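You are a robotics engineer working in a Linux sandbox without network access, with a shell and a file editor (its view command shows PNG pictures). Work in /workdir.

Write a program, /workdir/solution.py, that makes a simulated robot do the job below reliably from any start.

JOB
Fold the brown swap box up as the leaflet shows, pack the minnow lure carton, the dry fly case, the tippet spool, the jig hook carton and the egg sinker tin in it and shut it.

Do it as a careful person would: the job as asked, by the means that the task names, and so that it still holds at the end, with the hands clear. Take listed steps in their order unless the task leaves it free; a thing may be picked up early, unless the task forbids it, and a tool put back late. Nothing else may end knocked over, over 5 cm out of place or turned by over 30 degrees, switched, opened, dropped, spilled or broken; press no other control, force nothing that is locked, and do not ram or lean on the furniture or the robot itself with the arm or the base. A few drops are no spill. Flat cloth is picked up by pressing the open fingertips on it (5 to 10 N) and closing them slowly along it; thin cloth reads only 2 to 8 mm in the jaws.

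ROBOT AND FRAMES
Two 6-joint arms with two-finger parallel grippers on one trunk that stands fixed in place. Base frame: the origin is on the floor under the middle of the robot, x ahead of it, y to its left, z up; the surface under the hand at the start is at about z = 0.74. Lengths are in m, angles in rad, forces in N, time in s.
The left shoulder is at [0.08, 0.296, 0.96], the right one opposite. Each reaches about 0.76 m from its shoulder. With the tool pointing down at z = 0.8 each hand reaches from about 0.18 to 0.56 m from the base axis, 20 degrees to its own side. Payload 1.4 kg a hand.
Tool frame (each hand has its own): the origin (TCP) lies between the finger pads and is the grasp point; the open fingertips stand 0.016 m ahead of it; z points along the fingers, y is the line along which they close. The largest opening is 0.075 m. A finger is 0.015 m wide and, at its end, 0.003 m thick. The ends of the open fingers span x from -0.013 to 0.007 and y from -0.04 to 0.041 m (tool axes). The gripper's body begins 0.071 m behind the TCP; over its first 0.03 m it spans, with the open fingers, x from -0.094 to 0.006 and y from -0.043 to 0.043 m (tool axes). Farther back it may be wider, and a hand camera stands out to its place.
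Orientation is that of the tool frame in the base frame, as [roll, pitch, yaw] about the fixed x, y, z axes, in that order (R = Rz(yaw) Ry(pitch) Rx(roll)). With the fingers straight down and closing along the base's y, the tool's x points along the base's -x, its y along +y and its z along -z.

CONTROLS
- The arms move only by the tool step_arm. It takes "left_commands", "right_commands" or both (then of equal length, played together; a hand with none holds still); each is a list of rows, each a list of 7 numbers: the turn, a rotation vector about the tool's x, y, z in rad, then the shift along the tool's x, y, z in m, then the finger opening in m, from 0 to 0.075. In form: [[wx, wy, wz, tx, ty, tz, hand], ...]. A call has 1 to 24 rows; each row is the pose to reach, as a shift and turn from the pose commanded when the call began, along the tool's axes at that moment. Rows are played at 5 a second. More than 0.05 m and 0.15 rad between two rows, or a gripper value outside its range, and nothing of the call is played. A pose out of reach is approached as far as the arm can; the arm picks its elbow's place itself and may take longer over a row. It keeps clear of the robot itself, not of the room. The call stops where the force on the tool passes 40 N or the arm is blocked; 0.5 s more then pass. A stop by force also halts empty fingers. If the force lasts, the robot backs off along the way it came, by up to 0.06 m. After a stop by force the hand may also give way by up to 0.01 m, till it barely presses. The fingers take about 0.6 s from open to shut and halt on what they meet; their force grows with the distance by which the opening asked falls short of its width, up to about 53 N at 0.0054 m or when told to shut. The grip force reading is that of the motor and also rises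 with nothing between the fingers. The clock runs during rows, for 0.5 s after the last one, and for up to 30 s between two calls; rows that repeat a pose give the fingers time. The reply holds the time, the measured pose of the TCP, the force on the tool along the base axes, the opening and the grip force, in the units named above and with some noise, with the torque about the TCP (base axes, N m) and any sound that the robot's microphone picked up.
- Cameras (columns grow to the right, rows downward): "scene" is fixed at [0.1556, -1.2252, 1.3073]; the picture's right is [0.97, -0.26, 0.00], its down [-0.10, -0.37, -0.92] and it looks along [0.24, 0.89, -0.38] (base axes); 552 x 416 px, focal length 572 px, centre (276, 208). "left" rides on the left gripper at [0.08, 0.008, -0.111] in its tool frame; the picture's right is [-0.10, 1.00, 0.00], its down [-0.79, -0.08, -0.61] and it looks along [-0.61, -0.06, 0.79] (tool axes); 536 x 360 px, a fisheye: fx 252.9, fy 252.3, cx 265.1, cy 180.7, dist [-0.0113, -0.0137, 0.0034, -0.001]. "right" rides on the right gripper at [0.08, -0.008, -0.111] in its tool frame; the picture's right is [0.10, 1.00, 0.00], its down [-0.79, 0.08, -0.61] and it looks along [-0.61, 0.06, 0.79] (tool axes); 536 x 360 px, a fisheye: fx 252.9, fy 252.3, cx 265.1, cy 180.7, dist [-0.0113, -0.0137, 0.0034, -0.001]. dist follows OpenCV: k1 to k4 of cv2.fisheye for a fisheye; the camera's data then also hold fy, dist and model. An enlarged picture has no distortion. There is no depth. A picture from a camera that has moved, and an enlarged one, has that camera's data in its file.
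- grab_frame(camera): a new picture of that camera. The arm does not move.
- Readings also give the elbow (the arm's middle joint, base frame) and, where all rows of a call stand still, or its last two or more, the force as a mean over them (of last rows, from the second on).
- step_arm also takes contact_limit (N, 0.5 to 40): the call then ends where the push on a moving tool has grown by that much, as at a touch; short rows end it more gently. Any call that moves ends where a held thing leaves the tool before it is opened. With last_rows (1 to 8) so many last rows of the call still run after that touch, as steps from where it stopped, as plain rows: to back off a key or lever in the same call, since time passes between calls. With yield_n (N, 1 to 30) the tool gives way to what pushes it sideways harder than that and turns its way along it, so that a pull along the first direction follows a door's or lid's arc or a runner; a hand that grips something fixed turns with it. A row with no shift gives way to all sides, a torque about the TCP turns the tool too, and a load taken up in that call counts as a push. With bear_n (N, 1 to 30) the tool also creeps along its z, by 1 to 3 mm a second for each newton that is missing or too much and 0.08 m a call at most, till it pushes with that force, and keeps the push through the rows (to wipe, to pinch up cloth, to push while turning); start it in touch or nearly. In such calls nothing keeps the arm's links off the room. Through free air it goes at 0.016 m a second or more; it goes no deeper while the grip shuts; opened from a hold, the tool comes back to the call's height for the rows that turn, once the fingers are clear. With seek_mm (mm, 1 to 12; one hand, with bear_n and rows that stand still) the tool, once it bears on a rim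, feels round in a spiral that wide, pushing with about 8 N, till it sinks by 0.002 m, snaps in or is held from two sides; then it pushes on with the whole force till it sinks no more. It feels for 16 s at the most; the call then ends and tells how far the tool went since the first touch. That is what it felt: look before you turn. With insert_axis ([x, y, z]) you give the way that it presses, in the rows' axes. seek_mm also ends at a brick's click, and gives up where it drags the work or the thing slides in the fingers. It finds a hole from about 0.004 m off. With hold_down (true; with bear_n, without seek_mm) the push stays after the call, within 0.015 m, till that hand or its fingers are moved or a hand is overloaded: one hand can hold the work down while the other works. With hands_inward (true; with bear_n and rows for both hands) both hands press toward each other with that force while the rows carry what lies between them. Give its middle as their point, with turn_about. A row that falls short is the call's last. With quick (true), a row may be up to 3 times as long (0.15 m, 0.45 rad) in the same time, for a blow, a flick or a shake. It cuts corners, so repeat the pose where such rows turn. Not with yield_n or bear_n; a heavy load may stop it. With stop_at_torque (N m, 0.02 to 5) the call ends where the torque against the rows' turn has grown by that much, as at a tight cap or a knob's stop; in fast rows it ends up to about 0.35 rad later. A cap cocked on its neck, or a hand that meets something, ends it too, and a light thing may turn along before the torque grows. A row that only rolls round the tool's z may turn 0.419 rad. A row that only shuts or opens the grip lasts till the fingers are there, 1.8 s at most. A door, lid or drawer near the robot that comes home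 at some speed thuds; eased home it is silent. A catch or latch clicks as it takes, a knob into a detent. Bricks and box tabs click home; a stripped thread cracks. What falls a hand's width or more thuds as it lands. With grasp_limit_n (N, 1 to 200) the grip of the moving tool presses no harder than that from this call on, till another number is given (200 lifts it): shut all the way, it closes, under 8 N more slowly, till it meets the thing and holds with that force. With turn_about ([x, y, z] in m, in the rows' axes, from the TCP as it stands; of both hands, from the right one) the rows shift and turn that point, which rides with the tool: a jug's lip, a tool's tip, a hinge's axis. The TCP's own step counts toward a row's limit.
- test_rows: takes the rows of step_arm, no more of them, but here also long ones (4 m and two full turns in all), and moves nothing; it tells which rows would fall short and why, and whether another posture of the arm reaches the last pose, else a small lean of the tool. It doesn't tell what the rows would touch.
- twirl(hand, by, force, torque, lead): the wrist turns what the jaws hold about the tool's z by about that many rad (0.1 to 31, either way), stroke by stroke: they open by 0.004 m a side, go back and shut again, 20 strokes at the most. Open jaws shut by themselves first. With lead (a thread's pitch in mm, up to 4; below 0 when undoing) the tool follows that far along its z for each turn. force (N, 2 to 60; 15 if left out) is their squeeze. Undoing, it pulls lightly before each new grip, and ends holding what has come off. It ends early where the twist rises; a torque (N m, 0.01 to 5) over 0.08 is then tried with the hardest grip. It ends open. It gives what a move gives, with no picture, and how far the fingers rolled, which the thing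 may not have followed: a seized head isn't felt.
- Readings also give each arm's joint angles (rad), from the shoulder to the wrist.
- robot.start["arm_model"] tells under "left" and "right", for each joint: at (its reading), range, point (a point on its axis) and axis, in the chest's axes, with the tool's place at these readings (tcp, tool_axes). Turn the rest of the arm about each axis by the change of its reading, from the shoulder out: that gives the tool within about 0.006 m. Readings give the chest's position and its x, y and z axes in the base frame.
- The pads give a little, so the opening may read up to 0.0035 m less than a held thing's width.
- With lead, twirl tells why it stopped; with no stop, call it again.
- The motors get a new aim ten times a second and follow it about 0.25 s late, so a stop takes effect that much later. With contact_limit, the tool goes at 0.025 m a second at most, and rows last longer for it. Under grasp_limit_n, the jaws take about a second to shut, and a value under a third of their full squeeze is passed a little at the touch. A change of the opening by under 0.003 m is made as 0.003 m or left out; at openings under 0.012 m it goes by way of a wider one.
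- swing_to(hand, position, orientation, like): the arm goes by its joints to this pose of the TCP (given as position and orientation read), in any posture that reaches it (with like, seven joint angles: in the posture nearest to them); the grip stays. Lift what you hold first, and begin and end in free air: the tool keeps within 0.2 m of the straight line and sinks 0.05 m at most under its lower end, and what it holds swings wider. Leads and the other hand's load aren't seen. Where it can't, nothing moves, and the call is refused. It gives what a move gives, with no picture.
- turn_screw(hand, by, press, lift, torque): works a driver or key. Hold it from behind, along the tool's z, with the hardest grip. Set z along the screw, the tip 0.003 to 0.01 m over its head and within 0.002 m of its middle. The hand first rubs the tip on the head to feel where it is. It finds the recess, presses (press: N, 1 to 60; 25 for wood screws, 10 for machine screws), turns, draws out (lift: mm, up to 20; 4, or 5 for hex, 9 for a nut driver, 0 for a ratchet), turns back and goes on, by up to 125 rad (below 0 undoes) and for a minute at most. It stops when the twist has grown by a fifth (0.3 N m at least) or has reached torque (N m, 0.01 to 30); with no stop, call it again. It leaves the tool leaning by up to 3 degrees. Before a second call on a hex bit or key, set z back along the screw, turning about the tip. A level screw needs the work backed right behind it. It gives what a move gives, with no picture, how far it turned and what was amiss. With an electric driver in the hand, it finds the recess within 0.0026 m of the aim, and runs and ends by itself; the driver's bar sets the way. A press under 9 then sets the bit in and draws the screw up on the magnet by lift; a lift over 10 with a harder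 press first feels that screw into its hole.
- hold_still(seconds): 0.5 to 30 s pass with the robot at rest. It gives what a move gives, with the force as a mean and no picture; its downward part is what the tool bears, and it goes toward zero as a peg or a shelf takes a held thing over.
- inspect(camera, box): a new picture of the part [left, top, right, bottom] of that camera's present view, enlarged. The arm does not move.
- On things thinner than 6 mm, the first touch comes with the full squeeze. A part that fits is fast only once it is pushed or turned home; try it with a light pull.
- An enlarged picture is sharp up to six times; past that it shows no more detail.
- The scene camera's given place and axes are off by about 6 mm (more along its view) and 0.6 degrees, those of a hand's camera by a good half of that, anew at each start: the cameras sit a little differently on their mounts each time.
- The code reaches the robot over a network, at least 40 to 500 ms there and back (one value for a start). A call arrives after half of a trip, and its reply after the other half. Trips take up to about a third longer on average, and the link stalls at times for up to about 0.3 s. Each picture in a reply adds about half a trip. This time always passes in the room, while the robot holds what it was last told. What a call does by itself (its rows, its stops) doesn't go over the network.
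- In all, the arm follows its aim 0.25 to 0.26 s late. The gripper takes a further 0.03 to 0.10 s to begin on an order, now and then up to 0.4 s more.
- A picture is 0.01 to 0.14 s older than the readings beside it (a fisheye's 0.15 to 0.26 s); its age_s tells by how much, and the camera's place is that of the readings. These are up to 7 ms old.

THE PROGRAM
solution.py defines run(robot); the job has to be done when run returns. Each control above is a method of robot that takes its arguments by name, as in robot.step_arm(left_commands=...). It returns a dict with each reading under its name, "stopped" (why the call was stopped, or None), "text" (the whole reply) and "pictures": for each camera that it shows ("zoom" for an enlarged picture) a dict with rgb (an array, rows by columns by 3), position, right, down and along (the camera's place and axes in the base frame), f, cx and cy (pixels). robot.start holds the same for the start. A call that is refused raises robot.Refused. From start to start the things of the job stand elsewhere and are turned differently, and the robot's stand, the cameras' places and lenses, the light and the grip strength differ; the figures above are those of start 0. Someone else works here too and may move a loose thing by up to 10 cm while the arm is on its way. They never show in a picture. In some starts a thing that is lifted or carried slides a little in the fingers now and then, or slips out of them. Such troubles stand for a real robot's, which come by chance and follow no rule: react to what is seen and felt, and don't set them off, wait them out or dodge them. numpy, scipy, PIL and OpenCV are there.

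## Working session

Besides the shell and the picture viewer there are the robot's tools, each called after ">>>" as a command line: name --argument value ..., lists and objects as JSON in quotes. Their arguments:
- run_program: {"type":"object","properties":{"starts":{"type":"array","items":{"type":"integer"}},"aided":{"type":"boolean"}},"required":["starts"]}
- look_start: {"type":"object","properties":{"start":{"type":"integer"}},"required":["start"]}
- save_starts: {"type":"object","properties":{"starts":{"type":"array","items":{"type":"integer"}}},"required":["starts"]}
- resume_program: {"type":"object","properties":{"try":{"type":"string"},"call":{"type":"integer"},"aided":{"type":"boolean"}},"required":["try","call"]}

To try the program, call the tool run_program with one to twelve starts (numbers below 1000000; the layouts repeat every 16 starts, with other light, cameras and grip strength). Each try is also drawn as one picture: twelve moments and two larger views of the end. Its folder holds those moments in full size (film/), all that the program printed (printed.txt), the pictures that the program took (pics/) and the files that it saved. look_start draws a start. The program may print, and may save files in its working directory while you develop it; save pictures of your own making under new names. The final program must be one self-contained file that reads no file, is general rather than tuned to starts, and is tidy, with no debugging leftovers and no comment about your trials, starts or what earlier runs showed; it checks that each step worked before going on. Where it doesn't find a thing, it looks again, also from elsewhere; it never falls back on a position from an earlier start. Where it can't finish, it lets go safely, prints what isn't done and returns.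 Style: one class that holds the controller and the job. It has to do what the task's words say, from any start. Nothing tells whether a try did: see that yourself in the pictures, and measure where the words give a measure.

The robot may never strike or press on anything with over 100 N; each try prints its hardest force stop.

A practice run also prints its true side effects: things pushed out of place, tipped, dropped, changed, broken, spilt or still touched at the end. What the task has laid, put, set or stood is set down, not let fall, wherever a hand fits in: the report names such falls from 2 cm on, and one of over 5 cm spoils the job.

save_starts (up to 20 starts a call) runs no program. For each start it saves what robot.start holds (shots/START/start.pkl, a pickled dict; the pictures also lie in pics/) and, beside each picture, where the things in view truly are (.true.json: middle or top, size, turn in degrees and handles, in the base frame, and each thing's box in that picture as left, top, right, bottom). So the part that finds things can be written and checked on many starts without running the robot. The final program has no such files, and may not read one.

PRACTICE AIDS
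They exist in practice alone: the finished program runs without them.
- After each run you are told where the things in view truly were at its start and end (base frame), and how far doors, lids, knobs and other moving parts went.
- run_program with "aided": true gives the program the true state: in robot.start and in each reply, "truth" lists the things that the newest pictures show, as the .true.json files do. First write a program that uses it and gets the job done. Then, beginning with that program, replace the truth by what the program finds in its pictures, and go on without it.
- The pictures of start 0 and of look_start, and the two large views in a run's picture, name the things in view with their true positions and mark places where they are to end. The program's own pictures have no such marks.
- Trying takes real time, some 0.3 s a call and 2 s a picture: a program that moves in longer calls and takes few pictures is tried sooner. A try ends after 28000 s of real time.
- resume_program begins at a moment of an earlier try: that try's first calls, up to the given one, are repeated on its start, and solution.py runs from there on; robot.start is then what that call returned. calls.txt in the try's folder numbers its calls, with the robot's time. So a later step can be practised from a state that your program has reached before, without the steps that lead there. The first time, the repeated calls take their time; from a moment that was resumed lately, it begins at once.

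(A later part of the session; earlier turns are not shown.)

>>> run_program --starts '[320005,21,145,147,500006,500008,500012,500014]'

```text
start 320005: the program ran to its end; ended at 812 s after 477 calls; force stops 0; side effects: none; picture: runs/079_start320005/film.png
truly, at the start (base frame, m): brown swap box middle [0.5, -0.14, 0.741], turned -180.0 degrees; minnow lure carton middle [0.618, 0.172, 0.76], turned -89.0 degrees; brown swap box inside top [0.5, -0.142, 0.743], turned -180.0 degrees; dry fly case middle [0.532, 0.21, 0.757], turned -89.0 degrees; tippet spool middle [0.403, 0.249, 0.757], turned -157.0 degrees; jig hook carton middle [0.534, 0.118, 0.757], turned -89.0 degrees; egg sinker tin middle [0.433, 0.094, 0.758], turned 47.0 degrees; brown swap box right side middle [0.377, -0.14, 0.741], turned to 0.0 degrees (shut 90.0, open 0.0); brown swap box right front ear middle [0.377, -0.035, 0.741], turned to -0.0 degrees (shut 90.0, open 0.0); brown swap box right back ear middle [0.377, -0.243, 0.741], turned to 0.0 degrees (shut 90.0, open 0.0); brown swap box front wall middle [0.5, -0.037, 0.741], turned to -0.0 degrees (shut 90.0, open 0.0); brown swap box back wall middle [0.5, -0.244, 0.741], turned to -0.0 degrees (shut 90.0, open 0.0); brown swap box right lid wing middle [0.387, -0.344, 0.741], turned to 0.0 degrees (shut 90.0, open 0.0); brown swap box wall top middle [0.5, -0.012, 0.741], turned to -0.0 degrees (shut 90.0, open 0.0); brown swap box inner wall middle [0.5, 0.012, 0.741], turned to 0.0 degrees (shut 90.0, open 0.0); brown swap box lid middle [0.5, -0.342, 0.741], turned to 0.0 degrees (shut 90.0, open 0.0)
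truly, at the end (base frame, m): brown swap box middle [0.424, -0.136, 0.742], turned 178.0 degrees; minnow lure carton middle [0.618, 0.172, 0.76], turned -89.0 degrees; brown swap box inside top [0.424, -0.137, 0.743], turned 178.0 degrees; dry fly case middle [0.532, 0.21, 0.757], turned -89.0 degrees; tippet spool middle [0.403, 0.249, 0.757], turned -157.0 degrees; jig hook carton middle [0.534, 0.118, 0.757], turned -89.0 degrees; egg sinker tin middle [0.433, 0.094, 0.758], turned 47.0 degrees; brown swap box wall top middle [0.428, -0.057, 0.785], turned to 82.0 degrees (shut 90.0, open 0.0); brown swap box inner wall middle [0.427, -0.061, 0.764], turned to 96.9 degrees (shut 90.0, open 0.0); brown swap box front wall middle [0.428, -0.054, 0.763], turned to 89.4 degrees (shut 90.0, open 0.0); brown swap box right front ear middle [0.353, -0.054, 0.763], turned to 89.5 degrees (shut 90.0, open 0.0); brown swap box left front ear middle [0.502, -0.06, 0.764], turned to 89.5 degrees (shut 90.0, open 0.0); brown swap box right side middle [0.323, -0.131, 0.763], turned to 89.8 degrees (shut 90.0, open 0.0); brown swap box left side middle [0.526, -0.14, 0.763], turned to 88.7 degrees (shut 90.0, open 0.0); brown swap box right back ear middle [0.344, -0.209, 0.763], turned to 92.2 degrees (shut 90.0, open 0.0); brown swap box left back ear middle [0.499, -0.215, 0.763], turned to 94.9 degrees (shut 90.0, open 0.0)
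truly, parts that move: brown swap box right side turns from 90 (shut) to 0 (open) degrees: 0 at the start, 0 to 137.6 on the way, 89.8 at the end; brown swap box right front ear turns from 90 (shut) to 0 (open) degrees: -0 at the start, -6.8 to 155.9 on the way, 89.5 at the end; brown swap box right back ear turns from 90 (shut) to 0 (open) degrees: 0 at the start, -6.7 to 154.3 on the way, 92.2 at the end; brown swap box front wall turns from 90 (shut) to 0 (open) degrees: -0 at the start, -0.5 to 91.6 on the way, 89.4 at the end; brown swap box back wall turns from 90 (shut) to 0 (open) degrees: -0 at the start, -0 to 1.4 on the way, 0 at the end; brown swap box right lid wing turns from 90 (shut) to 0 (open) degrees: 0 at the start, 0 to 0.6 on the way, 0.6 at the end; brown swap box wall top turns from 90 (shut) to 0 (open) degrees: -0 at the start, -0 to 96.6 on the way, 82 at the end; brown swap box inner wall turns from 90 (shut) to 0 (open) degrees: 0 at the start, 0 to 107.6 on the way, 96.9 at the end

start 21: the program ran to its end; ended at 785 s after 442 calls; force stops 0; side effects: none; picture: runs/079_start21/film.png
truly, at the start (base frame, m): brown swap box middle [0.5, -0.14, 0.741], turned -180.0 degrees; minnow lure carton middle [0.618, 0.172, 0.76], turned -89.0 degrees; brown swap box inside top [0.5, -0.142, 0.743], turned -180.0 degrees; dry fly case middle [0.532, 0.21, 0.757], turned -89.0 degrees; tippet spool middle [0.403, 0.249, 0.757], turned -157.0 degrees; jig hook carton middle [0.534, 0.118, 0.757], turned -89.0 degrees; egg sinker tin middle [0.433, 0.094, 0.758], turned 47.0 degrees; brown swap box right side middle [0.377, -0.14, 0.741], turned to 0.0 degrees (shut 90.0, open 0.0); brown swap box right front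 ear middle [0.377, -0.035, 0.741], turned to -0.0 degrees (shut 90.0, open 0.0); brown swap box right back ear middle [0.377, -0.243, 0.741], turned to 0.0 degrees (shut 90.0, open 0.0); brown swap box front wall middle [0.5, -0.037, 0.741], turned to -0.0 degrees (shut 90.0, open 0.0); brown swap box back wall middle [0.5, -0.244, 0.741], turned to -0.0 degrees (shut 90.0, open 0.0); brown swap box wall top middle [0.5, -0.012, 0.741], turned to -0.0 degrees (shut 90.0, open 0.0); brown swap box right lid wing middle [0.387, -0.344, 0.741], turned to 0.0 degrees (shut 90.0, open 0.0); brown swap box inner wall middle [0.5, 0.012, 0.741], turned to 0.0 degrees (shut 90.0, open 0.0); swap goods board middle [0.513, 0.17, 0.744], turned -89.0 degrees
truly, at the end (base frame, m): brown swap box middle [0.43, -0.145, 0.742], turned -180.0 degrees; minnow lure carton middle [0.618, 0.172, 0.76], turned -89.0 degrees; brown swap box inside top [0.43, -0.147, 0.743], turned -180.0 degrees; dry fly case middle [0.532, 0.21, 0.757], turned -89.0 degrees; tippet spool middle [0.403, 0.249, 0.757], turned -157.0 degrees; jig hook carton middle [0.534, 0.118, 0.757], turned -89.0 degrees; egg sinker tin middle [0.433, 0.094, 0.758], turned 47.0 degrees; brown swap box wall top middle [0.429, -0.067, 0.785], turned to 78.9 degrees (shut 90.0, open 0.0); brown swap box inner wall middle [0.429, -0.07, 0.765], turned to 100.0 degrees (shut 90.0, open 0.0); brown swap box front wall middle [0.429, -0.063, 0.763], turned to 89.4 degrees (shut 90.0, open 0.0); brown swap box right front ear middle [0.355, -0.067, 0.763], turned to 89.6 degrees (shut 90.0, open 0.0); brown swap box left front ear middle [0.504, -0.066, 0.764], turned to 89.5 degrees (shut 90.0, open 0.0); brown swap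 box right side middle [0.328, -0.146, 0.763], turned to 89.8 degrees (shut 90.0, open 0.0); brown swap box left side middle [0.532, -0.144, 0.763], turned to 88.7 degrees (shut 90.0, open 0.0); brown swap box right back ear middle [0.353, -0.223, 0.763], turned to 92.1 degrees (shut 90.0, open 0.0); brown swap box left back ear middle [0.508, -0.221, 0.763], turned to 95.1 degrees (shut 90.0, open 0.0)
truly, parts that move: brown swap box right side turns from 90 (shut) to 0 (open) degrees: 0 at the start, 0 to 140.9 on the way, 89.8 at the end; brown swap box right front ear turns from 90 (shut) to 0 (open) degrees: -0 at the start, -13.7 to 156.8 on the way, 89.6 at the end; brown swap box right back ear turns from 90 (shut) to 0 (open) degrees: 0 at the start, -13.6 to 153.9 on the way, 92.1 at the end; brown swap box front wall turns from 90 (shut) to 0 (open) degrees: -0 at the start, -0.9 to 91.1 on the way, 89.4 at the end; brown swap box back wall turns from 90 (shut) to 0 (open) degrees: -0 at the start, -0.2 to 1.2 on the way, 0 at the end; brown swap box wall top turns from 90 (shut) to 0 (open) degrees: -0 at the start, -0 to 96.9 on the way, 78.9 at the end; brown swap box right lid wing turns from 90 (shut) to 0 (open) degrees: 0 at the start, 0 to 0.7 on the way, 0.7 at the end; brown swap box inner wall turns from 90 (shut) to 0 (open) degrees: 0 at the start, 0 to 107.5 on the way, 100 at the end

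start 145: the program ran to its end; ended at 784 s after 408 calls; force stops 0; side effects: none; picture: runs/079_start145/film.png
truly, at the start (base frame, m): brown swap box middle [0.5, -0.24, 0.741], turned -180.0 degrees; minnow lure carton middle [0.605, 0.08, 0.76], turned -90.0 degrees; brown swap box inside top [0.5, -0.242, 0.743], turned -180.0 degrees; dry fly case middle [0.52, 0.12, 0.757], turned -90.0 degrees; tippet spool middle [0.373, 0.18, 0.756], turned 121.0 degrees; jig hook carton middle [0.52, 0.028, 0.757], turned -90.0 degrees; egg sinker tin middle [0.409, 0.077, 0.758], turned -174.0 degrees; brown swap box right front ear middle [0.377, -0.135, 0.741], turned to -0.0 degrees (shut 90.0, open 0.0); brown swap box right side middle [0.377, -0.24, 0.741], turned to 0.0 degrees (shut 90.0, open 0.0); brown swap box wall top middle [0.5, -0.112, 0.741], turned to -0.0 degrees (shut 90.0, open 0.0); brown swap box inner wall middle [0.5, -0.088, 0.741], turned to 0.0 degrees (shut 90.0, open 0.0); brown swap box front wall middle [0.5, -0.137, 0.741], turned to -0.0 degrees (shut 90.0, open 0.0); brown swap box right back ear middle [0.377, -0.343, 0.741], turned to 0.0 degrees (shut 90.0, open 0.0); swap goods board middle [0.5, 0.08, 0.744], turned -90.0 degrees; brown swap box back wall middle [0.5, -0.344, 0.741], turned to -0.0 degrees (shut 90.0, open 0.0)
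truly, at the end (base frame, m): brown swap box middle [0.412, -0.195, 0.742], turned -180.0 degrees; minnow lure carton middle [0.605, 0.08, 0.76], turned -90.0 degrees; brown swap box inside top [0.412, -0.197, 0.743], turned -180.0 degrees; dry fly case middle [0.52, 0.12, 0.757], turned -90.0 degrees; tippet spool middle [0.373, 0.18, 0.756], turned 121.0 degrees; jig hook carton middle [0.52, 0.028, 0.757], turned -90.0 degrees; egg sinker tin middle [0.409, 0.077, 0.758], turned -174.0 degrees; brown swap box wall top middle [0.412, -0.116, 0.785], turned to 79.9 degrees (shut 90.0, open 0.0); brown swap box inner wall middle [0.412, -0.12, 0.765], turned to 99.0 degrees (shut 90.0, open 0.0); brown swap box front wall middle [0.412, -0.113, 0.763], turned to 89.4 degrees (shut 90.0, open 0.0); brown swap box left front ear middle [0.487, -0.116, 0.764], turned to 89.5 degrees (shut 90.0, open 0.0); brown swap box right side middle [0.311, -0.195, 0.763], turned to 90.7 degrees (shut 90.0, open 0.0); brown swap box left side middle [0.514, -0.194, 0.763], turned to 88.7 degrees (shut 90.0, open 0.0); brown swap box right back ear middle [0.336, -0.273, 0.763], turned to 89.7 degrees (shut 90.0, open 0.0); brown swap box left back ear middle [0.49, -0.273, 0.763], turned to 89.1 degrees (shut 90.0, open 0.0); brown swap box back wall middle [0.412, -0.298, 0.742], turned to -0.0 degrees (shut 90.0, open 0.0)
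truly, parts that move: brown swap box right front ear turns from 90 (shut) to 0 (open) degrees: -0 at the start, -19.4 to 155.9 on the way, 89.6 at the end; brown swap box right side turns from 90 (shut) to 0 (open) degrees: 0 at the start, 0 to 142.8 on the way, 90.7 at the end; brown swap box wall top turns from 90 (shut) to 0 (open) degrees: -0 at the start, -0.2 to 97.9 on the way, 79.9 at the end; brown swap box inner wall turns from 90 (shut) to 0 (open) degrees: 0 at the start, 0 to 107.8 on the way, 99 at the end; brown swap box front wall turns from 90 (shut) to 0 (open) degrees: -0 at the start, -1.5 to 91 on the way, 89.4 at the end; brown swap box right back ear turns from 90 (shut) to 0 (open) degrees: 0 at the start, -19.3 to 150.2 on the way, 89.7 at the end; brown swap box back wall turns from 90 (shut) to 0 (open) degrees: -0 at the start, -0 to 1.8 on the way, -0 at the end; brown swap box left side turns from 90 (shut) to 0 (open) degrees: 0 at the start, 0 to 144.9 on the way, 88.7 at the end

start 147: the program ran to its end; ended at 781 s after 392 calls; force stops 0; side effects: none; picture: runs/079_start147/film.png
truly, at the start (base frame, m): brown swap box middle [0.45, -0.19, 0.741], turned -180.0 degrees; minnow lure carton middle [0.561, 0.119, 0.76], turned -93.0 degrees; brown swap box inside top [0.45, -0.192, 0.743], turned -180.0 degrees; dry fly case middle [0.478, 0.162, 0.757], turned -93.0 degrees; tippet spool middle [0.322, 0.183, 0.757], turned 52.0 degrees; jig hook carton middle [0.473, 0.071, 0.757], turned -93.0 degrees; egg sinker tin middle [0.357, 0.037, 0.758], turned 130.0 degrees; brown swap box right side middle [0.327, -0.19, 0.741], turned to 0.0 degrees (shut 90.0, open 0.0); brown swap box right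 front ear middle [0.327, -0.085, 0.741], turned to -0.0 degrees (shut 90.0, open 0.0); brown swap box right back ear middle [0.327, -0.293, 0.741], turned to 0.0 degrees (shut 90.0, open 0.0); brown swap box front wall middle [0.45, -0.087, 0.741], turned to -0.0 degrees (shut 90.0, open 0.0); brown swap box back wall middle [0.45, -0.294, 0.741], turned to -0.0 degrees (shut 90.0, open 0.0); brown swap box wall top middle [0.45, -0.062, 0.741], turned to -0.0 degrees (shut 90.0, open 0.0); brown swap box inner wall middle [0.45, -0.038, 0.741], turned to 0.0 degrees (shut 90.0, open 0.0); brown swap box right lid wing middle [0.337, -0.394, 0.741], turned to 0.0 degrees (shut 90.0, open 0.0); brown swap box left side middle [0.573, -0.19, 0.741], turned to 0.0 degrees (shut 90.0, open 0.0)
truly, at the end (base frame, m): brown swap box middle [0.41, -0.198, 0.742], turned 179.0 degrees; minnow lure carton middle [0.561, 0.119, 0.76], turned -93.0 degrees; brown swap box inside top [0.41, -0.199, 0.743], turned 179.0 degrees; dry fly case middle [0.478, 0.162, 0.757], turned -93.0 degrees; tippet spool middle [0.322, 0.183, 0.757], turned 52.0 degrees; jig hook carton middle [0.473, 0.071, 0.757], turned -93.0 degrees; egg sinker tin middle [0.357, 0.037, 0.758], turned 130.0 degrees; brown swap box wall top middle [0.411, -0.119, 0.785], turned to 79.3 degrees (shut 90.0, open 0.0); brown swap box inner wall middle [0.411, -0.123, 0.765], turned to 99.6 degrees (shut 90.0, open 0.0); brown swap box front wall middle [0.411, -0.116, 0.763], turned to 89.4 degrees (shut 90.0, open 0.0); brown swap box left front ear middle [0.486, -0.12, 0.764], turned to 89.5 degrees (shut 90.0, open 0.0); brown swap box right side middle [0.308, -0.196, 0.763], turned to 90.2 degrees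 (shut 90.0, open 0.0); brown swap box left side middle [0.512, -0.199, 0.763], turned to 88.7 degrees (shut 90.0, open 0.0); brown swap box right back ear middle [0.332, -0.275, 0.763], turned to 90.0 degrees (shut 90.0, open 0.0); brown swap box left back ear middle [0.486, -0.277, 0.763], turned to 88.9 degrees (shut 90.0, open 0.0); brown swap box back wall middle [0.408, -0.301, 0.741], turned to -0.0 degrees (shut 90.0, open 0.0)
truly, parts that move: brown swap box right side turns from 90 (shut) to 0 (open) degrees: 0 at the start, 0 to 141.6 on the way, 90.2 at the end; brown swap box right front ear turns from 90 (shut) to 0 (open) degrees: -0 at the start, -15.6 to 157.7 on the way, 89.6 at the end; brown swap box right back ear turns from 90 (shut) to 0 (open) degrees: 0 at the start, -15.5 to 150.7 on the way, 90 at the end; brown swap box front wall turns from 90 (shut) to 0 (open) degrees: -0 at the start, -1.4 to 91.2 on the way, 89.4 at the end; brown swap box back wall turns from 90 (shut) to 0 (open) degrees: -0 at the start, -0 to 1.7 on the way, -0 at the end; brown swap box wall top turns from 90 (shut) to 0 (open) degrees: -0 at the start, -0.1 to 97.3 on the way, 79.3 at the end; brown swap box inner wall turns from 90 (shut) to 0 (open) degrees: 0 at the start, 0 to 107.6 on the way, 99.6 at the end; brown swap box right lid wing turns from 90 (shut) to 0 (open) degrees: 0 at the start, 0 to 0.7 on the way, 0.7 at the end

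start 500006: the program ran to its end; ended at 737 s after 406 calls; force stops 0; side effects: none; picture: runs/079_start500006/film.png
truly, at the start (base frame, m): brown swap box middle [0.45, -0.14, 0.741], turned -180.0 degrees; minnow lure carton middle [0.559, 0.173, 0.76], turned -91.0 degrees; brown swap box inside top [0.45, -0.142, 0.743], turned -180.0 degrees; dry fly case middle [0.474, 0.213, 0.757], turned -91.0 degrees; tippet spool middle [0.317, 0.251, 0.757], turned -160.0 degrees; jig hook carton middle [0.473, 0.121, 0.757], turned -91.0 degrees; egg sinker tin middle [0.552, 0.266, 0.758], turned 179.0 degrees; brown swap box right front ear middle [0.327, -0.035, 0.741], turned to -0.0 degrees (shut 90.0, open 0.0); brown swap box right side middle [0.327, -0.14, 0.741], turned to 0.0 degrees (shut 90.0, open 0.0); brown swap box front wall middle [0.45, -0.037, 0.741], turned to -0.0 degrees (shut 90.0, open 0.0); brown swap box wall top middle [0.45, -0.012, 0.741], turned to -0.0 degrees (shut 90.0, open 0.0); brown swap box inner wall middle [0.45, 0.012, 0.741], turned to 0.0 degrees (shut 90.0, open 0.0); brown swap box right back ear middle [0.327, -0.243, 0.741], turned to 0.0 degrees (shut 90.0, open 0.0); brown swap box back wall middle [0.45, -0.244, 0.741], turned to -0.0 degrees (shut 90.0, open 0.0); brown swap box left front ear middle [0.573, -0.035, 0.741], turned to -0.0 degrees (shut 90.0, open 0.0); brown swap box left side middle [0.573, -0.14, 0.741], turned to 0.0 degrees (shut 90.0, open 0.0)
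truly, at the end (base frame, m): brown swap box middle [0.401, -0.142, 0.742], turned 178.0 degrees; minnow lure carton middle [0.559, 0.173, 0.76], turned -91.0 degrees; brown swap box inside top [0.401, -0.144, 0.743], turned 178.0 degrees; dry fly case middle [0.474, 0.213, 0.757], turned -91.0 degrees; tippet spool middle [0.317, 0.251, 0.757], turned -160.0 degrees; jig hook carton middle [0.473, 0.121, 0.757], turned -91.0 degrees; egg sinker tin middle [0.552, 0.266, 0.758], turned 179.0 degrees; brown swap box wall top middle [0.404, -0.064, 0.785], turned to 82.2 degrees (shut 90.0, open 0.0); brown swap box inner wall middle [0.404, -0.067, 0.764], turned to 96.8 degrees (shut 90.0, open 0.0); brown swap box front wall middle [0.405, -0.06, 0.763], turned to 89.4 degrees (shut 90.0, open 0.0); brown swap box right side middle [0.3, -0.138, 0.763], turned to 90.2 degrees (shut 90.0, open 0.0); brown swap box left side middle [0.503, -0.146, 0.763], turned to 88.7 degrees (shut 90.0, open 0.0); brown swap box right back ear middle [0.321, -0.217, 0.763], turned to 89.5 degrees (shut 90.0, open 0.0); brown swap box left back ear middle [0.475, -0.225, 0.763], turned to 87.0 degrees (shut 90.0, open 0.0); brown swap box back wall middle [0.397, -0.245, 0.742], turned to -0.0 degrees (shut 90.0, open 0.0); swap goods board middle [0.454, 0.174, 0.744], turned -91.0 degrees
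truly, parts that move: brown swap box right front ear turns from 90 (shut) to 0 (open) degrees: -0 at the start, -11.9 to 155.2 on the way, 89.6 at the end; brown swap box right side turns from 90 (shut) to 0 (open) degrees: 0 at the start, 0 to 140.1 on the way, 90.2 at the end; brown swap box front wall turns from 90 (shut) to 0 (open) degrees: -0 at the start, -0.6 to 91 on the way, 89.4 at the end; brown swap box wall top turns from 90 (shut) to 0 (open) degrees: -0 at the start, -0 to 97.4 on the way, 82.2 at the end; brown swap box inner wall turns from 90 (shut) to 0 (open) degrees: 0 at the start, 0 to 107.8 on the way, 96.8 at the end; brown swap box right back ear turns from 90 (shut) to 0 (open) degrees: 0 at the start, -11.9 to 149.9 on the way, 89.5 at the end; brown swap box back wall turns from 90 (shut) to 0 (open) degrees: -0 at the start, -0 to 1.3 on the way, -0 at the end; brown swap box left front ear turns from 90 (shut) to 0 (open) degrees: -0 at the start, -23.7 to 154.4 on the way, 89.5 at the end

start 500008: the program ran to its end; ended at 921 s after 488 calls; force stops 0; side effects: none; picture: runs/079_start500008/film.png
truly, at the start (base frame, m): brown swap box middle [0.5, -0.24, 0.741], turned -180.0 degrees; minnow lure carton middle [0.606, 0.083, 0.76], turned -87.0 degrees; brown swap box inside top [0.5, -0.242, 0.743], turned -180.0 degrees; dry fly case middle [0.519, 0.118, 0.757], turned -87.0 degrees; tippet spool middle [0.438, 0.162, 0.757], turned 106.0 degrees; jig hook carton middle [0.524, 0.027, 0.757], turned -87.0 degrees; egg sinker tin middle [0.459, -0.011, 0.758], turned 98.0 degrees; brown swap box right front ear middle [0.377, -0.135, 0.741], turned to -0.0 degrees (shut 90.0, open 0.0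); brown swap box right side middle [0.377, -0.24, 0.741], turned to 0.0 degrees (shut 90.0, open 0.0); brown swap box front wall middle [0.5, -0.137, 0.741], turned to -0.0 degrees (shut 90.0, open 0.0); brown swap box wall top middle [0.5, -0.112, 0.741], turned to -0.0 degrees (shut 90.0, open 0.0); brown swap box inner wall middle [0.5, -0.088, 0.741], turned to 0.0 degrees (shut 90.0, open 0.0); brown swap box right back ear middle [0.377, -0.343, 0.741], turned to 0.0 degrees (shut 90.0, open 0.0); brown swap box back wall middle [0.5, -0.344, 0.741], turned to -0.0 degrees (shut 90.0, open 0.0); brown swap box left front ear middle [0.623, -0.135, 0.741], turned to -0.0 degrees (shut 90.0, open 0.0); brown swap box left side middle [0.623, -0.24, 0.741], turned to 0.0 degrees (shut 90.0, open 0.0)
truly, at the end (base frame, m): brown swap box middle [0.416, -0.171, 0.742], turned 179.0 degrees; minnow lure carton middle [0.606, 0.083, 0.76], turned -87.0 degrees; brown swap box inside top [0.416, -0.173, 0.743], turned 179.0 degrees; dry fly case middle [0.519, 0.118, 0.757], turned -87.0 degrees; tippet spool middle [0.438, 0.162, 0.757], turned 106.0 degrees; jig hook carton middle [0.524, 0.027, 0.757], turned -87.0 degrees; egg sinker tin middle [0.459, -0.011, 0.758], turned 98.0 degrees; brown swap box wall top middle [0.417, -0.093, 0.785], turned to 79.7 degrees (shut 90.0, open 0.0); brown swap box inner wall middle [0.417, -0.096, 0.765], turned to 99.2 degrees (shut 90.0, open 0.0); brown swap box front wall middle [0.417, -0.089, 0.763], turned to 89.4 degrees (shut 90.0, open 0.0); brown swap box right side middle [0.315, -0.17, 0.763], turned to 89.7 degrees (shut 90.0, open 0.0); brown swap box left side middle [0.518, -0.172, 0.763], turned to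 88.7 degrees (shut 90.0, open 0.0); brown swap box right back ear middle [0.338, -0.247, 0.763], turned to 92.6 degrees (shut 90.0, open 0.0); brown swap box left back ear middle [0.493, -0.251, 0.763], turned to 89.0 degrees (shut 90.0, open 0.0); swap goods board middle [0.501, 0.077, 0.744], turned -87.0 degrees; brown swap box back wall middle [0.415, -0.274, 0.741], turned to -0.0 degrees (shut 90.0, open 0.0)
truly, parts that move: brown swap box right front ear turns from 90 (shut) to 0 (open) degrees: -0 at the start, -12.2 to 144.1 on the way, 89.6 at the end; brown swap box right side turns from 90 (shut) to 0 (open) degrees: 0 at the start, 0 to 140.2 on the way, 89.7 at the end; brown swap box front wall turns from 90 (shut) to 0 (open) degrees: -0 at the start, -0.6 to 91.2 on the way, 89.4 at the end; brown swap box wall top turns from 90 (shut) to 0 (open) degrees: -0 at the start, -0 to 97.3 on the way, 79.7 at the end; brown swap box inner wall turns from 90 (shut) to 0 (open) degrees: 0 at the start, 0 to 106.8 on the way, 99.2 at the end; brown swap box right back ear turns from 90 (shut) to 0 (open) degrees: 0 at the start, -12.2 to 154.9 on the way, 92.6 at the end; brown swap box back wall turns from 90 (shut) to 0 (open) degrees: -0 at the start, -0 to 1.4 on the way, -0 at the end; brown swap box left front ear turns from 90 (shut) to 0 (open) degrees: -0 at the start, -19 to 168.5 on the way, 89.5 at the end

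start 500012: the program ran to its end; ended at 854 s after 460 calls; force stops 1, the hardest at 40 N; side effects: none; picture: runs/079_start500012/film.png
truly, at the start (base frame, m): brown swap box middle [0.5, -0.24, 0.741], turned -180.0 degrees; minnow lure carton middle [0.605, 0.08, 0.76], turned -90.0 degrees; brown swap box inside top [0.5, -0.242, 0.743], turned -180.0 degrees; dry fly case middle [0.52, 0.12, 0.757], turned -90.0 degrees; tippet spool middle [0.418, 0.174, 0.757], turned -19.0 degrees; jig hook carton middle [0.52, 0.028, 0.757], turned -90.0 degrees; egg sinker tin middle [0.435, 0.091, 0.758], turned -160.0 degrees; brown swap box right front ear middle [0.377, -0.135, 0.741], turned to -0.0 degrees (shut 90.0, open 0.0); brown swap box right side middle [0.377, -0.24, 0.741], turned to 0.0 degrees (shut 90.0, open 0.0); brown swap box front wall middle [0.5, -0.137, 0.741], turned to -0.0 degrees (shut 90.0, open 0.0); brown swap box wall top middle [0.5, -0.112, 0.741], turned to -0.0 degrees (shut 90.0, open 0.0); brown swap box inner wall middle [0.5, -0.088, 0.741], turned to 0.0 degrees (shut 90.0, open 0.0); brown swap box right back ear middle [0.377, -0.343, 0.741], turned to 0.0 degrees (shut 90.0, open 0.0); brown swap box back wall middle [0.5, -0.344, 0.741], turned to -0.0 degrees (shut 90.0, open 0.0); brown swap box left front ear middle [0.623, -0.135, 0.741], turned to -0.0 degrees (shut 90.0, open 0.0); brown swap box left side middle [0.623, -0.24, 0.741], turned to 0.0 degrees (shut 90.0, open 0.0)
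truly, at the end (base frame, m): brown swap box middle [0.411, -0.168, 0.742], turned 180.0 degrees; minnow lure carton middle [0.605, 0.08, 0.76], turned -90.0 degrees; brown swap box inside top [0.411, -0.169, 0.743], turned 180.0 degrees; dry fly case middle [0.52, 0.12, 0.757], turned -90.0 degrees; tippet spool middle [0.418, 0.174, 0.757], turned -19.0 degrees; jig hook carton middle [0.52, 0.03, 0.757], turned -93.0 degrees; egg sinker tin middle [0.435, 0.091, 0.758], turned -160.0 degrees; brown swap box wall top middle [0.411, -0.089, 0.785], turned to 80.6 degrees (shut 90.0, open 0.0); brown swap box inner wall middle [0.411, -0.093, 0.765], turned to 98.3 degrees (shut 90.0, open 0.0); brown swap box front wall middle [0.411, -0.086, 0.763], turned to 89.4 degrees (shut 90.0, open 0.0); brown swap box right front ear middle [0.337, -0.089, 0.763], turned to 89.6 degrees (shut 90.0, open 0.0); brown swap box left front ear middle [0.486, -0.089, 0.764], turned to 89.5 degrees (shut 90.0, open 0.0); brown swap box right side middle [0.31, -0.167, 0.763], turned to 90.0 degrees (shut 90.0, open 0.0); brown swap box left side middle [0.513, -0.168, 0.763], turned to 88.8 degrees (shut 90.0, open 0.0); brown swap box right back ear middle [0.334, -0.246, 0.763], turned to 89.6 degrees (shut 90.0, open 0.0); brown swap box left back ear middle [0.489, -0.247, 0.763], turned to 87.0 degrees (shut 90.0, open 0.0)
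truly, parts that move: brown swap box right front ear turns from 90 (shut) to 0 (open) degrees: -0 at the start, -15 to 153.4 on the way, 89.6 at the end; brown swap box right side turns from 90 (shut) to 0 (open) degrees: 0 at the start, 0 to 141.5 on the way, 90 at the end; brown swap box front wall turns from 90 (shut) to 0 (open) degrees: -0 at the start, -0.9 to 90.9 on the way, 89.4 at the end; brown swap box wall top turns from 90 (shut) to 0 (open) degrees: -0 at the start, -0.1 to 98.4 on the way, 80.6 at the end; brown swap box inner wall turns from 90 (shut) to 0 (open) degrees: 0 at the start, 0 to 104.8 on the way, 98.3 at the end; brown swap box right back ear turns from 90 (shut) to 0 (open) degrees: 0 at the start, -15 to 150.2 on the way, 89.6 at the end; brown swap box back wall turns from 90 (shut) to 0 (open) degrees: -0 at the start, -0 to 1.5 on the way, 0 at the end; brown swap box left front ear turns from 90 (shut) to 0 (open) degrees: -0 at the start, -32.7 to 153.6 on the way, 89.5 at the end

start 500014: the program ran to its end; ended at 1273 s after 660 calls; force stops 0; side effects: none; picture: runs/079_start500014/film.png
truly, at the start (base frame, m): brown swap box middle [0.45, -0.29, 0.741], turned -180.0 degrees; minnow lure carton middle [0.566, 0.007, 0.76], turned -100.0 degrees; brown swap box inside top [0.45, -0.292, 0.743], turned -180.0 degrees; dry fly case middle [0.488, 0.06, 0.757], turned -100.0 degrees; tippet spool middle [0.401, -0.023, 0.757], turned 109.0 degrees; jig hook carton middle [0.473, -0.031, 0.757], turned -100.0 degrees; egg sinker tin middle [0.313, 0.052, 0.755], turned 3.0 degrees; brown swap box right front ear middle [0.327, -0.185, 0.741], turned to -0.0 degrees (shut 90.0, open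 0.0); brown swap box right side middle [0.327, -0.29, 0.741], turned to 0.0 degrees (shut 90.0, open 0.0); brown swap box front wall middle [0.45, -0.187, 0.741], turned to -0.0 degrees (shut 90.0, open 0.0); brown swap box wall top middle [0.45, -0.162, 0.741], turned to -0.0 degrees (shut 90.0, open 0.0); brown swap box inner wall middle [0.45, -0.138, 0.741], turned to 0.0 degrees (shut 90.0, open 0.0); swap goods board middle [0.462, 0.024, 0.744], turned -100.0 degrees; brown swap box right back ear middle [0.327, -0.393, 0.741], turned to 0.0 degrees (shut 90.0, open 0.0); brown swap box back wall middle [0.45, -0.394, 0.741], turned to -0.0 degrees (shut 90.0, open 0.0); brown swap box left front ear middle [0.573, -0.185, 0.741], turned to -0.0 degrees (shut 90.0, open 0.0)
truly, at the end (base frame, m): brown swap box middle [0.39, -0.215, 0.742], turned 175.0 degrees; minnow lure carton middle [0.566, 0.007, 0.76], turned -100.0 degrees; brown swap box inside top [0.39, -0.217, 0.743], turned 175.0 degrees; dry fly case middle [0.488, 0.06, 0.757], turned -100.0 degrees; tippet spool middle [0.401, -0.023, 0.757], turned 109.0 degrees; jig hook carton middle [0.473, -0.031, 0.757], turned -100.0 degrees; egg sinker tin middle [0.313, 0.052, 0.755], turned 3.0 degrees; brown swap box right lid wing middle [0.26, -0.409, 0.742], turned to 0.8 degrees (shut 90.0, open 0.0); brown swap box lid middle [0.373, -0.416, 0.741], turned to 0.0 degrees (shut 90.0, open 0.0); brown swap box lid flap middle [0.365, -0.509, 0.742], turned to 0.0 degrees (shut 90.0, open 0.0); brown swap box right back ear middle [0.304, -0.288, 0.765], turned to 87.1 degrees (shut 90.0, open 0.0); brown swap box back wall middle [0.381, -0.318, 0.742], turned to -0.0 degrees (shut 90.0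, open 0.0); brown swap box left lid wing middle [0.486, -0.428, 0.742], turned to 0.1 degrees (shut 90.0, open 0.0); brown swap box left back ear middle [0.461, -0.301, 0.764], turned to 87.9 degrees (shut 90.0, open 0.0); brown swap box right side middle [0.287, -0.206, 0.763], turned to 84.3 degrees (shut 90.0, open 0.0); brown swap box left side middle [0.493, -0.224, 0.763], turned to 87.1 degrees (shut 90.0, open 0.0)
truly, parts that move: brown swap box right front ear turns from 90 (shut) to 0 (open) degrees: -0 at the start, -13.4 to 160.2 on the way, 88.5 at the end; brown swap box right side turns from 90 (shut) to 0 (open) degrees: 0 at the start, 0 to 140.7 on the way, 84.3 at the end; brown swap box front wall turns from 90 (shut) to 0 (open) degrees: -0 at the start, -0.7 to 91.4 on the way, 52.3 at the end; brown swap box wall top turns from 90 (shut) to 0 (open) degrees: -0 at the start, -0 to 87.7 on the way, 50.6 at the end; brown swap box inner wall turns from 90 (shut) to 0 (open) degrees: 0 at the start, 0 to 108.5 on the way, 62.3 at the end; brown swap box right back ear turns from 90 (shut) to 0 (open) degrees: 0 at the start, -13.3 to 146.3 on the way, 87.1 at the end; brown swap box back wall turns from 90 (shut) to 0 (open) degrees: -0 at the start, -0.3 to 1.5 on the way, -0 at the end; brown swap box left front ear turns from 90 (shut) to 0 (open) degrees: -0 at the start, -27.9 to 148.9 on the way, 88.8 at the end
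```

```bash
cd /workdir; sed -n '/===== fold_front/,$p' runs/079_start500014/log.txt | cut -c1-170 | head -220; grep -H STOP runs/079_start500012/log.txt | cut -c1-200
```

```text
===== fold_front
  look 0387 0.86 279/312 237/287  d 2 1 -0 at 399 -299 0 
  look 0398 0.88 231/252 261/307  d 3 -2 -0 at 402 -300 0 
# 401 under left t 705.7 tip [  1.2 153.7  19.1] miss [ 1.2  4.9 -2.1] [0.6 0.2 0.3] F [-5.9  6.2  1.9] gap 0.0 grip 35.4
# 403 upright left t 712.8 tip [ 3.2 81.2 54.1] miss [3.3 2.  2.7] [-0.1 -0.4  0.4] F [-5.6  9.3  0. ] gap 0.0 grip 35.3
  look 0407 0.91 lead 53  d 0 1 -1 at 402 -299 -1 front 44/?
  remark arrange -0.007 [  0.373  -0.212 -10.   ]
  remark arrange 0.015 [ 0.41  -0.248  0.   ]
  look 0419 0.88 320/353 266/311  d -7 1 1 at 403 -246 1 
  remark arrange 0.011 [ 0.385 -0.198  0.   ]
TROUBLE forced high roll
  look 0431 0.89 297/322 214/253  d 7 -4 -0 at 392 -202 -0 
  > 434 [-4. 88. 73.] miss [ -3.   5. -12.] ff [-0. -2.  0.] gap 0.0 35.6
  > 435 [ 2. 70. 92.] miss [ 2. -7.  7.] ff [-0.4 -2.6  1. ] gap 0.0 34.9
  > 436 [ 1. 64. 92.] miss [ 1. -6.  9.] ff [-0.5 -3.1 -0.3] gap 0.0022 0.9
  > 437 [-1. 60. 86.] miss [-1. -3.  5.] ff [-0.3 -3.7 -2.3] gap 0.0137 1.9
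  > 438 [-3. 59. 77.] miss [-3.  2. -0.] ff [ 0.1 -3.4 -3.9] gap 0.0255 1.8
  > 439 [-4. 50. 76.] miss [-3. -2.  3.] ff [ 0.6 -3.2 -5.2] gap 0.0406 0.0
  > 440 [-4. 37. 86.] miss [ -3. -10.  18.] ff [ 1.2 -2.6 -6.5] gap 0.058 0.1
  > 441 [-4. 39. 82.] miss [-3. -5. 21.] ff [-0. -2. -6.] gap 0.0546 0.1
  > 442 [-2. 47. 72.] miss [-2. -2. 19.] ff [ 1.2 -4.  -8.3] gap 0.04 0.3
  look 0449 0.88 lead 5  d -0 -1 -1 at 392 -203 -1 front 52/? top 0/? inner 0/?
  look 0453 0.79 lead 5  d 2 -0 -0 at 394 -204 -2 front 47/? top 10/? inner 3/?
  look 0457 0.85 303/326 123/178  d -1 1 1 at 393 -203 -1 
  > 460 [-3. 88. 68.] miss [-3.  5. -7.] ff [-0. -2.  0.] gap 0.0 42.1
  > 461 [-2. 79. 73.] miss [-2.  0. -2.] ff [ 0.  -3.5 -0.1] gap 0.0 42.5
  > 462 [ 1. 72. 78.] miss [ 1. -2.  4.] ff [ 0.1 -4.4 -0.9] gap 0.0017 0.1
  > 463 [ 0. 66. 75.] miss [ 0. -3.  3.] ff [ 0.2 -5.4 -2.8] gap 0.0106 0.2
  > 464 [ 0. 61. 73.] miss [ 0. -3.  3.] ff [ 0.2 -4.5 -3.8] gap 0.0207 0.1
  > 465 [ 1. 56. 71.] miss [ 1. -4.  5.] ff [ 0.2 -3.5 -4.6] gap 0.0328 0.4
  > 466 [ 1. 51. 66.] miss [ 1. -4.  4.] ff [ 0.2 -2.3 -5.4] gap 0.0473 1.5
  > 467 [ 1. 49. 60.] miss [ 1. -4.  2.] ff [-0. -2. -6.] gap 0.0445 1.8
  > 468 [-0. 49. 53.] miss [-0. -0.  1.] ff [-0.1 -4.  -6.2] gap 0.0395 3.5
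  > 469 [ 1. 48. 51.] miss [ 1. -0.  4.] ff [-0. -4. -6.] gap 0.0392 1.0
  > 470 [ 1. 44. 46.] miss [ 1. -1.  4.] ff [ 0.1 -4.  -6.5] gap 0.042 0.0
  > 471 [ 1. 45. 43.] miss [ 1. -2.  7.] ff [-0.  -4.  -6.5] gap 0.0398 4.0
# 472 STOP stopped in row 1 (left hand): the held thing left the tool; the commanded pose is now the 
  remark sync left True
  remark sync right True
  > 475 [-0. 48. 29.] miss [0. 0. 0.] ff [ 0.2 -4.  -7.9] gap 0.035 3.6
# 476 STOP stopped in row 2 (left hand): the held thing left the tool; the commanded pose is now the 
  remark sync left True
  remark sync right True
  > 479 [ 1. 50. 27.] miss [ 0. -0.  0.] ff [ 0.2 -3.  -6.5] gap 0.0325 2.7
# 480 STOP stopped in row 2 (left hand): the held thing left the tool; the commanded pose is now the 
  remark sync left True
  remark sync right True
  > 483 [ 1. 52. 25.] miss [0. 0. 0.] ff [ 0.2 -2.  -5.2] gap 0.0286 4.1
# 484 down left t 884.7 tip [-1.8 65.9  2.9] miss [-1.8 -2.6 -1.1] [-1.3  1.1  0.2] F [-2.1  6.  12.8] gap 0.0286 grip 2.7
# 485 squeeze left t 886.9 tip [-2. 74.  4.] miss [-2.  -4.  -0.1] [-1.   0.8 -0.6] F [-3.   8.2 10.7] gap 0.0087 grip 55.3
# 486 down left t 889.0 tip [-2.1 77.5  3.8] miss [-2.   3.5 -0.2] [ 0.4  1.  -0.1] F [ 0.  -0.7 12.7] gap 0.0185 grip 0.1
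# 487 squeeze left t 891.4 tip [-0.9 74.1  4.5] miss [-0.9 -3.9  0.4] [-2.   1.6  0.4] F [-4.9 12.1  9.4] gap 0.0095 grip 55.2
# 488 down left t 893.6 tip [-3.8 76.3  3.2] miss [-3.8  2.3 -0.8] [ 0.2  1.  -0.1] F [ 2.9 -4.9 13.7] gap 0.0182 grip 0.1
# 489 squeeze left t 895.9 tip [-2.1 74.7  4.1] miss [-2.1 -3.3  0. ] [-1.5  1.5  0.1] F [-7.1 17.1  8.8] gap 0.0095 grip 54.9
# 490 down left t 898.1 tip [-3.2 76.2  4.1] miss [-3.2  2.2  0.1] [ 0.4  1.  -0.2] F [ 3.  -4.5 12.6] gap 0.0179 grip 0.1
# 491 squeeze left t 900.5 tip [-1.4 73.1  5. ] miss [-1.5 -4.9  1. ] [-2.2  1.8 -0.2] F [-4.7 11.7  8.5] gap 0.0104 grip 55.3
# 492 down left t 902.6 tip [-2.9 75.7  3.7] miss [-2.9  1.7 -0.3] [ 0.3  0.9 -0.1] F [ 2.5 -3.1 11.9] gap 0.0176 grip 0.1
# 493 squeeze left t 904.8 tip [-1.6 73.5  4.1] miss [-1.7 -4.5  0.1] [-1.7  1.  -0.4] F [-3.5  9.3  9.7] gap 0.009 grip 54.6
# 494 down left t 907.0 tip [-3.7 75.6  3.5] miss [-3.6  1.6 -0.5] [0.2 0.5 0. ] F [ 2.9 -3.6 12.1] gap 0.0179 grip 0.1
# 495 squeeze left t 909.5 tip [-0.7 72.8  5.6] miss [-0.7 -5.2  1.5] [-2.1  1.6  0.1] F [0.5 4.7 7.2] gap 0.0104 grip 54.9
# 496 down left t 911.6 tip [-2.8 76.2  4.3] miss [-2.8  2.2  0.3] [ 0.5  0.7 -0.3] F [ 3.2 -3.8 12.3] gap 0.0179 grip 0.0
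# 497 squeeze left t 914.0 tip [-1.4 73.2  4.7] miss [-1.4 -4.8  0.7] [-2.   1.3 -0. ] F [-4.6 10.7  7.7] gap 0.0095 grip 55.2
# 498 down left t 916.2 tip [-3.1 75.5  3.8] miss [-3.1  1.5 -0.2] [ 0.   0.8 -0.2] F [ 2.7 -3.3 12.4] gap 0.0185 grip 0.1
# 499 squeeze left t 918.6 tip [-1.7 72.8  4.4] miss [-1.7 -5.2  0.3] [-2.1  2.  -0.2] F [-7.6 18.   8.8] gap 0.0104 grip 54.9
# 500 down left t 920.8 tip [-2.2 75.9  4.3] miss [-2.2  1.9  0.2] [ 0.4  0.5 -0.2] F [ 1.5 -4.  11.5] gap 0.0179 grip 0.2
# 501 squeeze left t 923.0 tip [-2.1 72.7  3.8] miss [-2.1 -5.3 -0.3] [-1.6  0.8 -0.8] F [-4.   8.1  9.6] gap 0.0087 grip 55.3
# 502 down left t 925.2 tip [-2.8 76.6  3.6] miss [-2.8  2.6 -0.4] [0.5 0.6 0. ] F [ 1.9 -4.2 11.9] gap 0.0188 grip 0.0
# 503 squeeze left t 927.5 tip [-2.  73.   4.2] miss [-2.1 -5.   0.1] [-2.3  1.7 -0.2] F [-5.  12.3  7.9] gap 0.0101 grip 54.9
# 504 down left t 929.7 tip [-2.9 76.4  3.6] miss [-2.9  2.4 -0.4] [ 0.5  0.6 -0.4] F [ 0.7 -2.2 10.1] gap 0.0179 grip 0.0
# 505 squeeze left t 932.1 tip [-1.9 72.2  5.2] miss [-2.  -5.8  1.2] [-2.1  1.2 -0.2] F [-3.7  9.5  8.1] gap 0.0092 grip 55.1
# 506 down left t 934.2 tip [-1.5 74.4  4.2] miss [-1.5  0.3  0.2] [-0.2  0.4 -0. ] F [ 3.4 -3.5 10.8] gap 0.0182 grip 0.0
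# 507 squeeze left t 936.6 tip [-0.7 72.   4.6] miss [-0.7 -6.   0.5] [-2.6  1.5 -0.2] F [-4.6 11.2  8.2] gap 0.0101 grip 55.0
  look 0515 0.85 lead 1  d 3 -7 -2 at 396 -210 -3 front 90/? inner 127/?
  look 0519 0.87 lead 4  d 1 0 0 at 397 -210 -3 front 89/? inner 122/?
  look 0523 0.85 266/316 286/332  d 0 1 -0 at 397 -209 -3 
  > 525 [-15.  49.  17.] miss [-14.   2. -18.] ff [-0.2 -4.  -6.5] gap 0.0389 0.1
  > 526 [-13.  49.  18.] miss [-13.   3. -17.] ff [ 0.1 -2.7 -3.8] gap 0.0389 0.1
  > 527 [-12.  46.  19.] miss [-12.  -0. -15.] ff [ 0.2 -1.4 -1.2] gap 0.0389 0.0
  > 528 [-8. 48. 20.] miss [ -8.   1. -15.] ff [0.3 0.1 1.5] gap 0.0389 0.1
  > 529 [-3. 47. 28.] miss [-3. -0. -6.] ff [0.  1.4 4.1] gap 0.0392 0.6
  > 530 [-1. 47. 30.] miss [-1.  0. -5.] ff [-0.2  2.2  5.3] gap 0.0392 0.5
  > 531 [ 0. 47. 33.] miss [ 0.  0. -2.] ff [-0.5  2.7  6.4] gap 0.0392 0.2
  > 532 [-15.  46.  17.] miss [-15.   0. -18.] ff [-0.2 -4.  -6.5] gap 0.0389 0.0
  > 533 [-15.  45.  19.] miss [-15.  -1. -16.] ff [ 0.4 -4.  -4.9] gap 0.0389 0.4
  > 534 [-14.  46.  19.] miss [-14.  -1. -16.] ff [-0.2 -4.  -6.5] gap 0.0389 0.1
  > 535 [-14.  46.  18.] miss [-13.   0. -17.] ff [ 0.4 -4.  -5.1] gap 0.0389 0.3
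  > 536 [-15.  46.  18.] miss [-14.  -1. -17.] ff [-0.2 -4.  -6.5] gap 0.0389 0.0
  > 537 [-15.  47.  16.] miss [-15.  -1. -15.] ff [ 0.4 -4.  -5.5] gap 0.0361 0.0
  > 538 [-10.  50.  16.] miss [-10.  -1. -10.] ff [ 1.2 -3.1 -3. ] gap 0.033 0.5
  > 539 [ 2. 52. 23.] miss [ 2. -2.  0.] ff [ 1.7 -2.1 -0.8] gap 0.0302 0.9
# 540 down left t 990.8 tip [-7.9 75.9  3.1] miss [-7.6  7.7 -0.9] [ 1.   2.4 -0.3] F [-3.   6.3 14.4] gap 0.0297 grip 0.1
# 541 squeeze left t 992.9 tip [-7.5 75.2  4. ] miss [-7.7 -2.4 -0. ] [-0.8  1.9 -0.2] F [-4.2  6.7  9.2] gap 0.0087 grip 55.0
# 542 down left t 995.1 tip [-8.2 79.7  4. ] miss [-7.9  6.   0. ] [ 1.3  1.4 -0.1] F [ 4.1 -5.1 13. ] gap 0.0185 grip 0.0
# 543 squeeze left t 997.5 tip [-6.8 74.9  4. ] miss [-6.9 -2.8 -0. ] [-1.6  2.4  0.7] F [-1.5  6.5  8.8] gap 0.0095 grip 55.3
# 544 down left t 999.6 tip [-6.8 79.2  3.5] miss [-6.5  5.5 -0.5] [ 1.   1.3 -0.2] F [ 0.4 -2.  13.4] gap 0.0182 grip 0.0
# 545 squeeze left t 1002.0 tip [-6.  74.2  4.1] miss [-6.2 -3.5  0.1] [-1.8  2.2  0.6] F [-5.1  9.9  8.6] gap 0.0095 grip 54.5
# 546 down left t 1004.2 tip [-7.3 78.6  3.6] miss [-7.1  4.9 -0.4] [ 0.9  1.5 -0.5] F [ 3.  -5.4 12.3] gap 0.0182 grip 0.1
# 547 squeeze left t 1006.5 tip [-4.8 74.2  4.6] miss [-2.4 -7.3  5. ] [-2.8  1.9  0.5] F [-0.3  4.8  9.9] gap 0.0104 grip 54.6
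# 548 down left t 1008.9 tip [-6.1 78.2  3.9] miss [-5.9  4.5 -0.1] [ 1.1  1.3 -0.4] F [ 2.2 -3.8 12.3] gap 0.0176 grip 0.0
# 549 squeeze left t 1011.1 tip [-4.7 74.1  4.8] miss [-4.9 -3.7  0.7] [-1.3  1.4 -0.1] F [-4.7  8.4 10.4] gap 0.0087 grip 53.9
# 550 down left t 1013.3 tip [-5.3 76.   3.7] miss [-5.1  2.2 -0.3] [0.2 1.5 0.2] F [ 1.8 -3.  13.7] gap 0.0182 grip 0.2
# 551 squeeze left t 1015.6 tip [-3.3 73.7  5.2] miss [-0.9 -8.   5.6] [-2.9  1.5  0.3] F [-0.3  5.4 10.1] gap 0.0101 grip 54.9
# 552 down left t 1018.0 tip [-5.2 77.3  4.2] miss [-5.   3.6  0.2] [ 0.4  0.8 -0.4] F [ 1.8 -4.8 12.2] gap 0.0176 grip 0.1
# 553 squeeze left t 1020.4 tip [-4.2 74.   4.3] miss [-4.4 -3.8  0.3] [-1.6  1.8  0.6] F [-4.4 10.4  8.8] gap 0.0095 grip 55.0
# 554 down left t 1022.5 tip [-5.4 77.8  4. ] miss [-5.2  4.  -0.1] [ 0.7  1.4 -0.6] F [ 2.4 -4.8 12.2] gap 0.0182 grip 0.0
# 555 squeeze left t 1024.9 tip [-2.7 73.6  5. ] miss [-0.4 -8.   5.4] [-3.1  1.7  0.3] F [-1.2  2.5  8.7] gap 0.0101 grip 54.8
# 556 down left t 1027.3 tip [-5.1 77.1  3.1] miss [-4.9  3.3 -0.9] [ 0.6  0.9 -0.4] F [ 0.1 -0.1 11.3] gap 0.0179 grip 0.1
# 557 squeeze left t 1029.4 tip [-4.  73.5  4.5] miss [-4.2 -4.3  0.5] [-1.2  1.3 -0.2] F [-4.4  7.7 10.6] gap 0.0087 grip 52.5
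# 558 down left t 1031.6 tip [-5.4 77.4  3.5] miss [-5.2  3.6 -0.5] [ 0.7  1.  -0.1] F [ 3.5 -3.7 13.4] gap 0.0188 grip 0.1
# 559 squeeze left t 1034.0 tip [-3.4 73.2  5.4] miss [-1.1 -8.5  5.8] [-3.2  1.5  0.4] F [-1.6  5.9  8.6] gap 0.0101 grip 54.9
# 560 down left t 1036.3 tip [-4.6 77.3  3.6] miss [-4.4  3.5 -0.4] [ 0.4  1.  -0.5] F [ 1.4 -2.7 11.1] gap 0.0176 grip 0.0
# 561 squeeze left t 1038.7 tip [-4.  73.4  4.2] miss [-4.2 -4.4  0.2] [-2.   1.6  0.6] F [-4.4 10.4  7. ] gap 0.0092 grip 55.3
# 562 down left t 1040.9 tip [-5.2 77.2  4. ] miss [-5.   3.4  0. ] [ 0.7  1.  -0.6] F [ 2.8 -4.  12. ] gap 0.0182 grip 0.0
# 563 squeeze left t 1043.3 tip [-3.1 73.5  4.3] miss [-0.8 -8.1  4.8] [-2.9  1.5  0.2] F [ 1.9  0.8 10.1] gap 0.0104 grip 54.4
  look 0571 0.89 lead 47  d 3 -4 -1 at 401 -212 -4 front 52/? inner 66/?
  remark arrange -0.019 [ 0.401 -0.212 -3.71 ]
  remark arrange 0.015 [ 0.401 -0.212 -3.71 ]
  look 0579 0.87 373/418 291/347  d -3 3 -0 at 398 -209 -4 
  remark arrange -0.019 [ 0.398 -0.209 -3.737]
  remark TROUBLE RuntimeError('the left hand has no room to work')
  look 0592 0.86 lead 4  d 0 0 0 at 398 -209 -4 front 51/? inner 66/?
  look 0596 0.84 lead 53  d 0 2 -0 at 398 -207 -4 front 52/? inner 65/?
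  look 0604 0.90 392/428 321/362  d 1 -1 0 at 399 -208 -3 
  remark arrange -0.019 [ 0.399 -0.208 -3.471]
  remark arrange 0.015 [ 0.399 -0.208 -3.471]
  look 0615 0.90 382/421 301/337  d -1 -2 -0 at 398 -209 -4 
  remark arrange -0.018 [ 0.398 -0.209 -3.967]
  remark TROUBLE RuntimeError('the left hand has no room to work')
  look 0627 0.86 lead 3  d 0 -2 -0 at 398 -211 -4 front 55/? inner 49/?
  look 0631 0.89 lead 22  d 0 1 -0 at 399 -209 -4 front 51/? inner 64/?
  look 0639 0.91 398/434 326/360  d 0 -1 0 at 399 -211 -4 
  remark arrange -0.021 [ 0.399 -0.211 -4.132]
  remark arrange 0.015 [ 0.399 -0.211 -4.132]
  look 0650 0.88 379/425 302/345  d -1 -2 -1 at 398 -212 -5 
  remark arrange -0.021 [ 0.398 -0.212 -4.685]
  remark TROUBLE RuntimeError('the left hand has no room to work')
GAVE UP
runs/079_start500012/log.txt:# 53 STOP stopped in row 1 (right hand): the force on the tool passed its limit at 40 N (the reading
runs/079_start500012/log.txt:# 423 STOP stopped in row 1 (left hand): the held thing left the tool; the commanded pose is now the 
runs/079_start500012/log.txt:# 427 STOP stopped in row 3 (left hand): the held thing left the tool; the commanded pose is now the 
runs/079_start500012/log.txt:# 432 STOP stopped in row 5 (left hand): the held thing left the tool; the commanded pose is now the 
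runs/079_start500012/log.txt:# 434 STOP stopped (left hand): the held thing left the tool; the commanded pose is now the measured 
```

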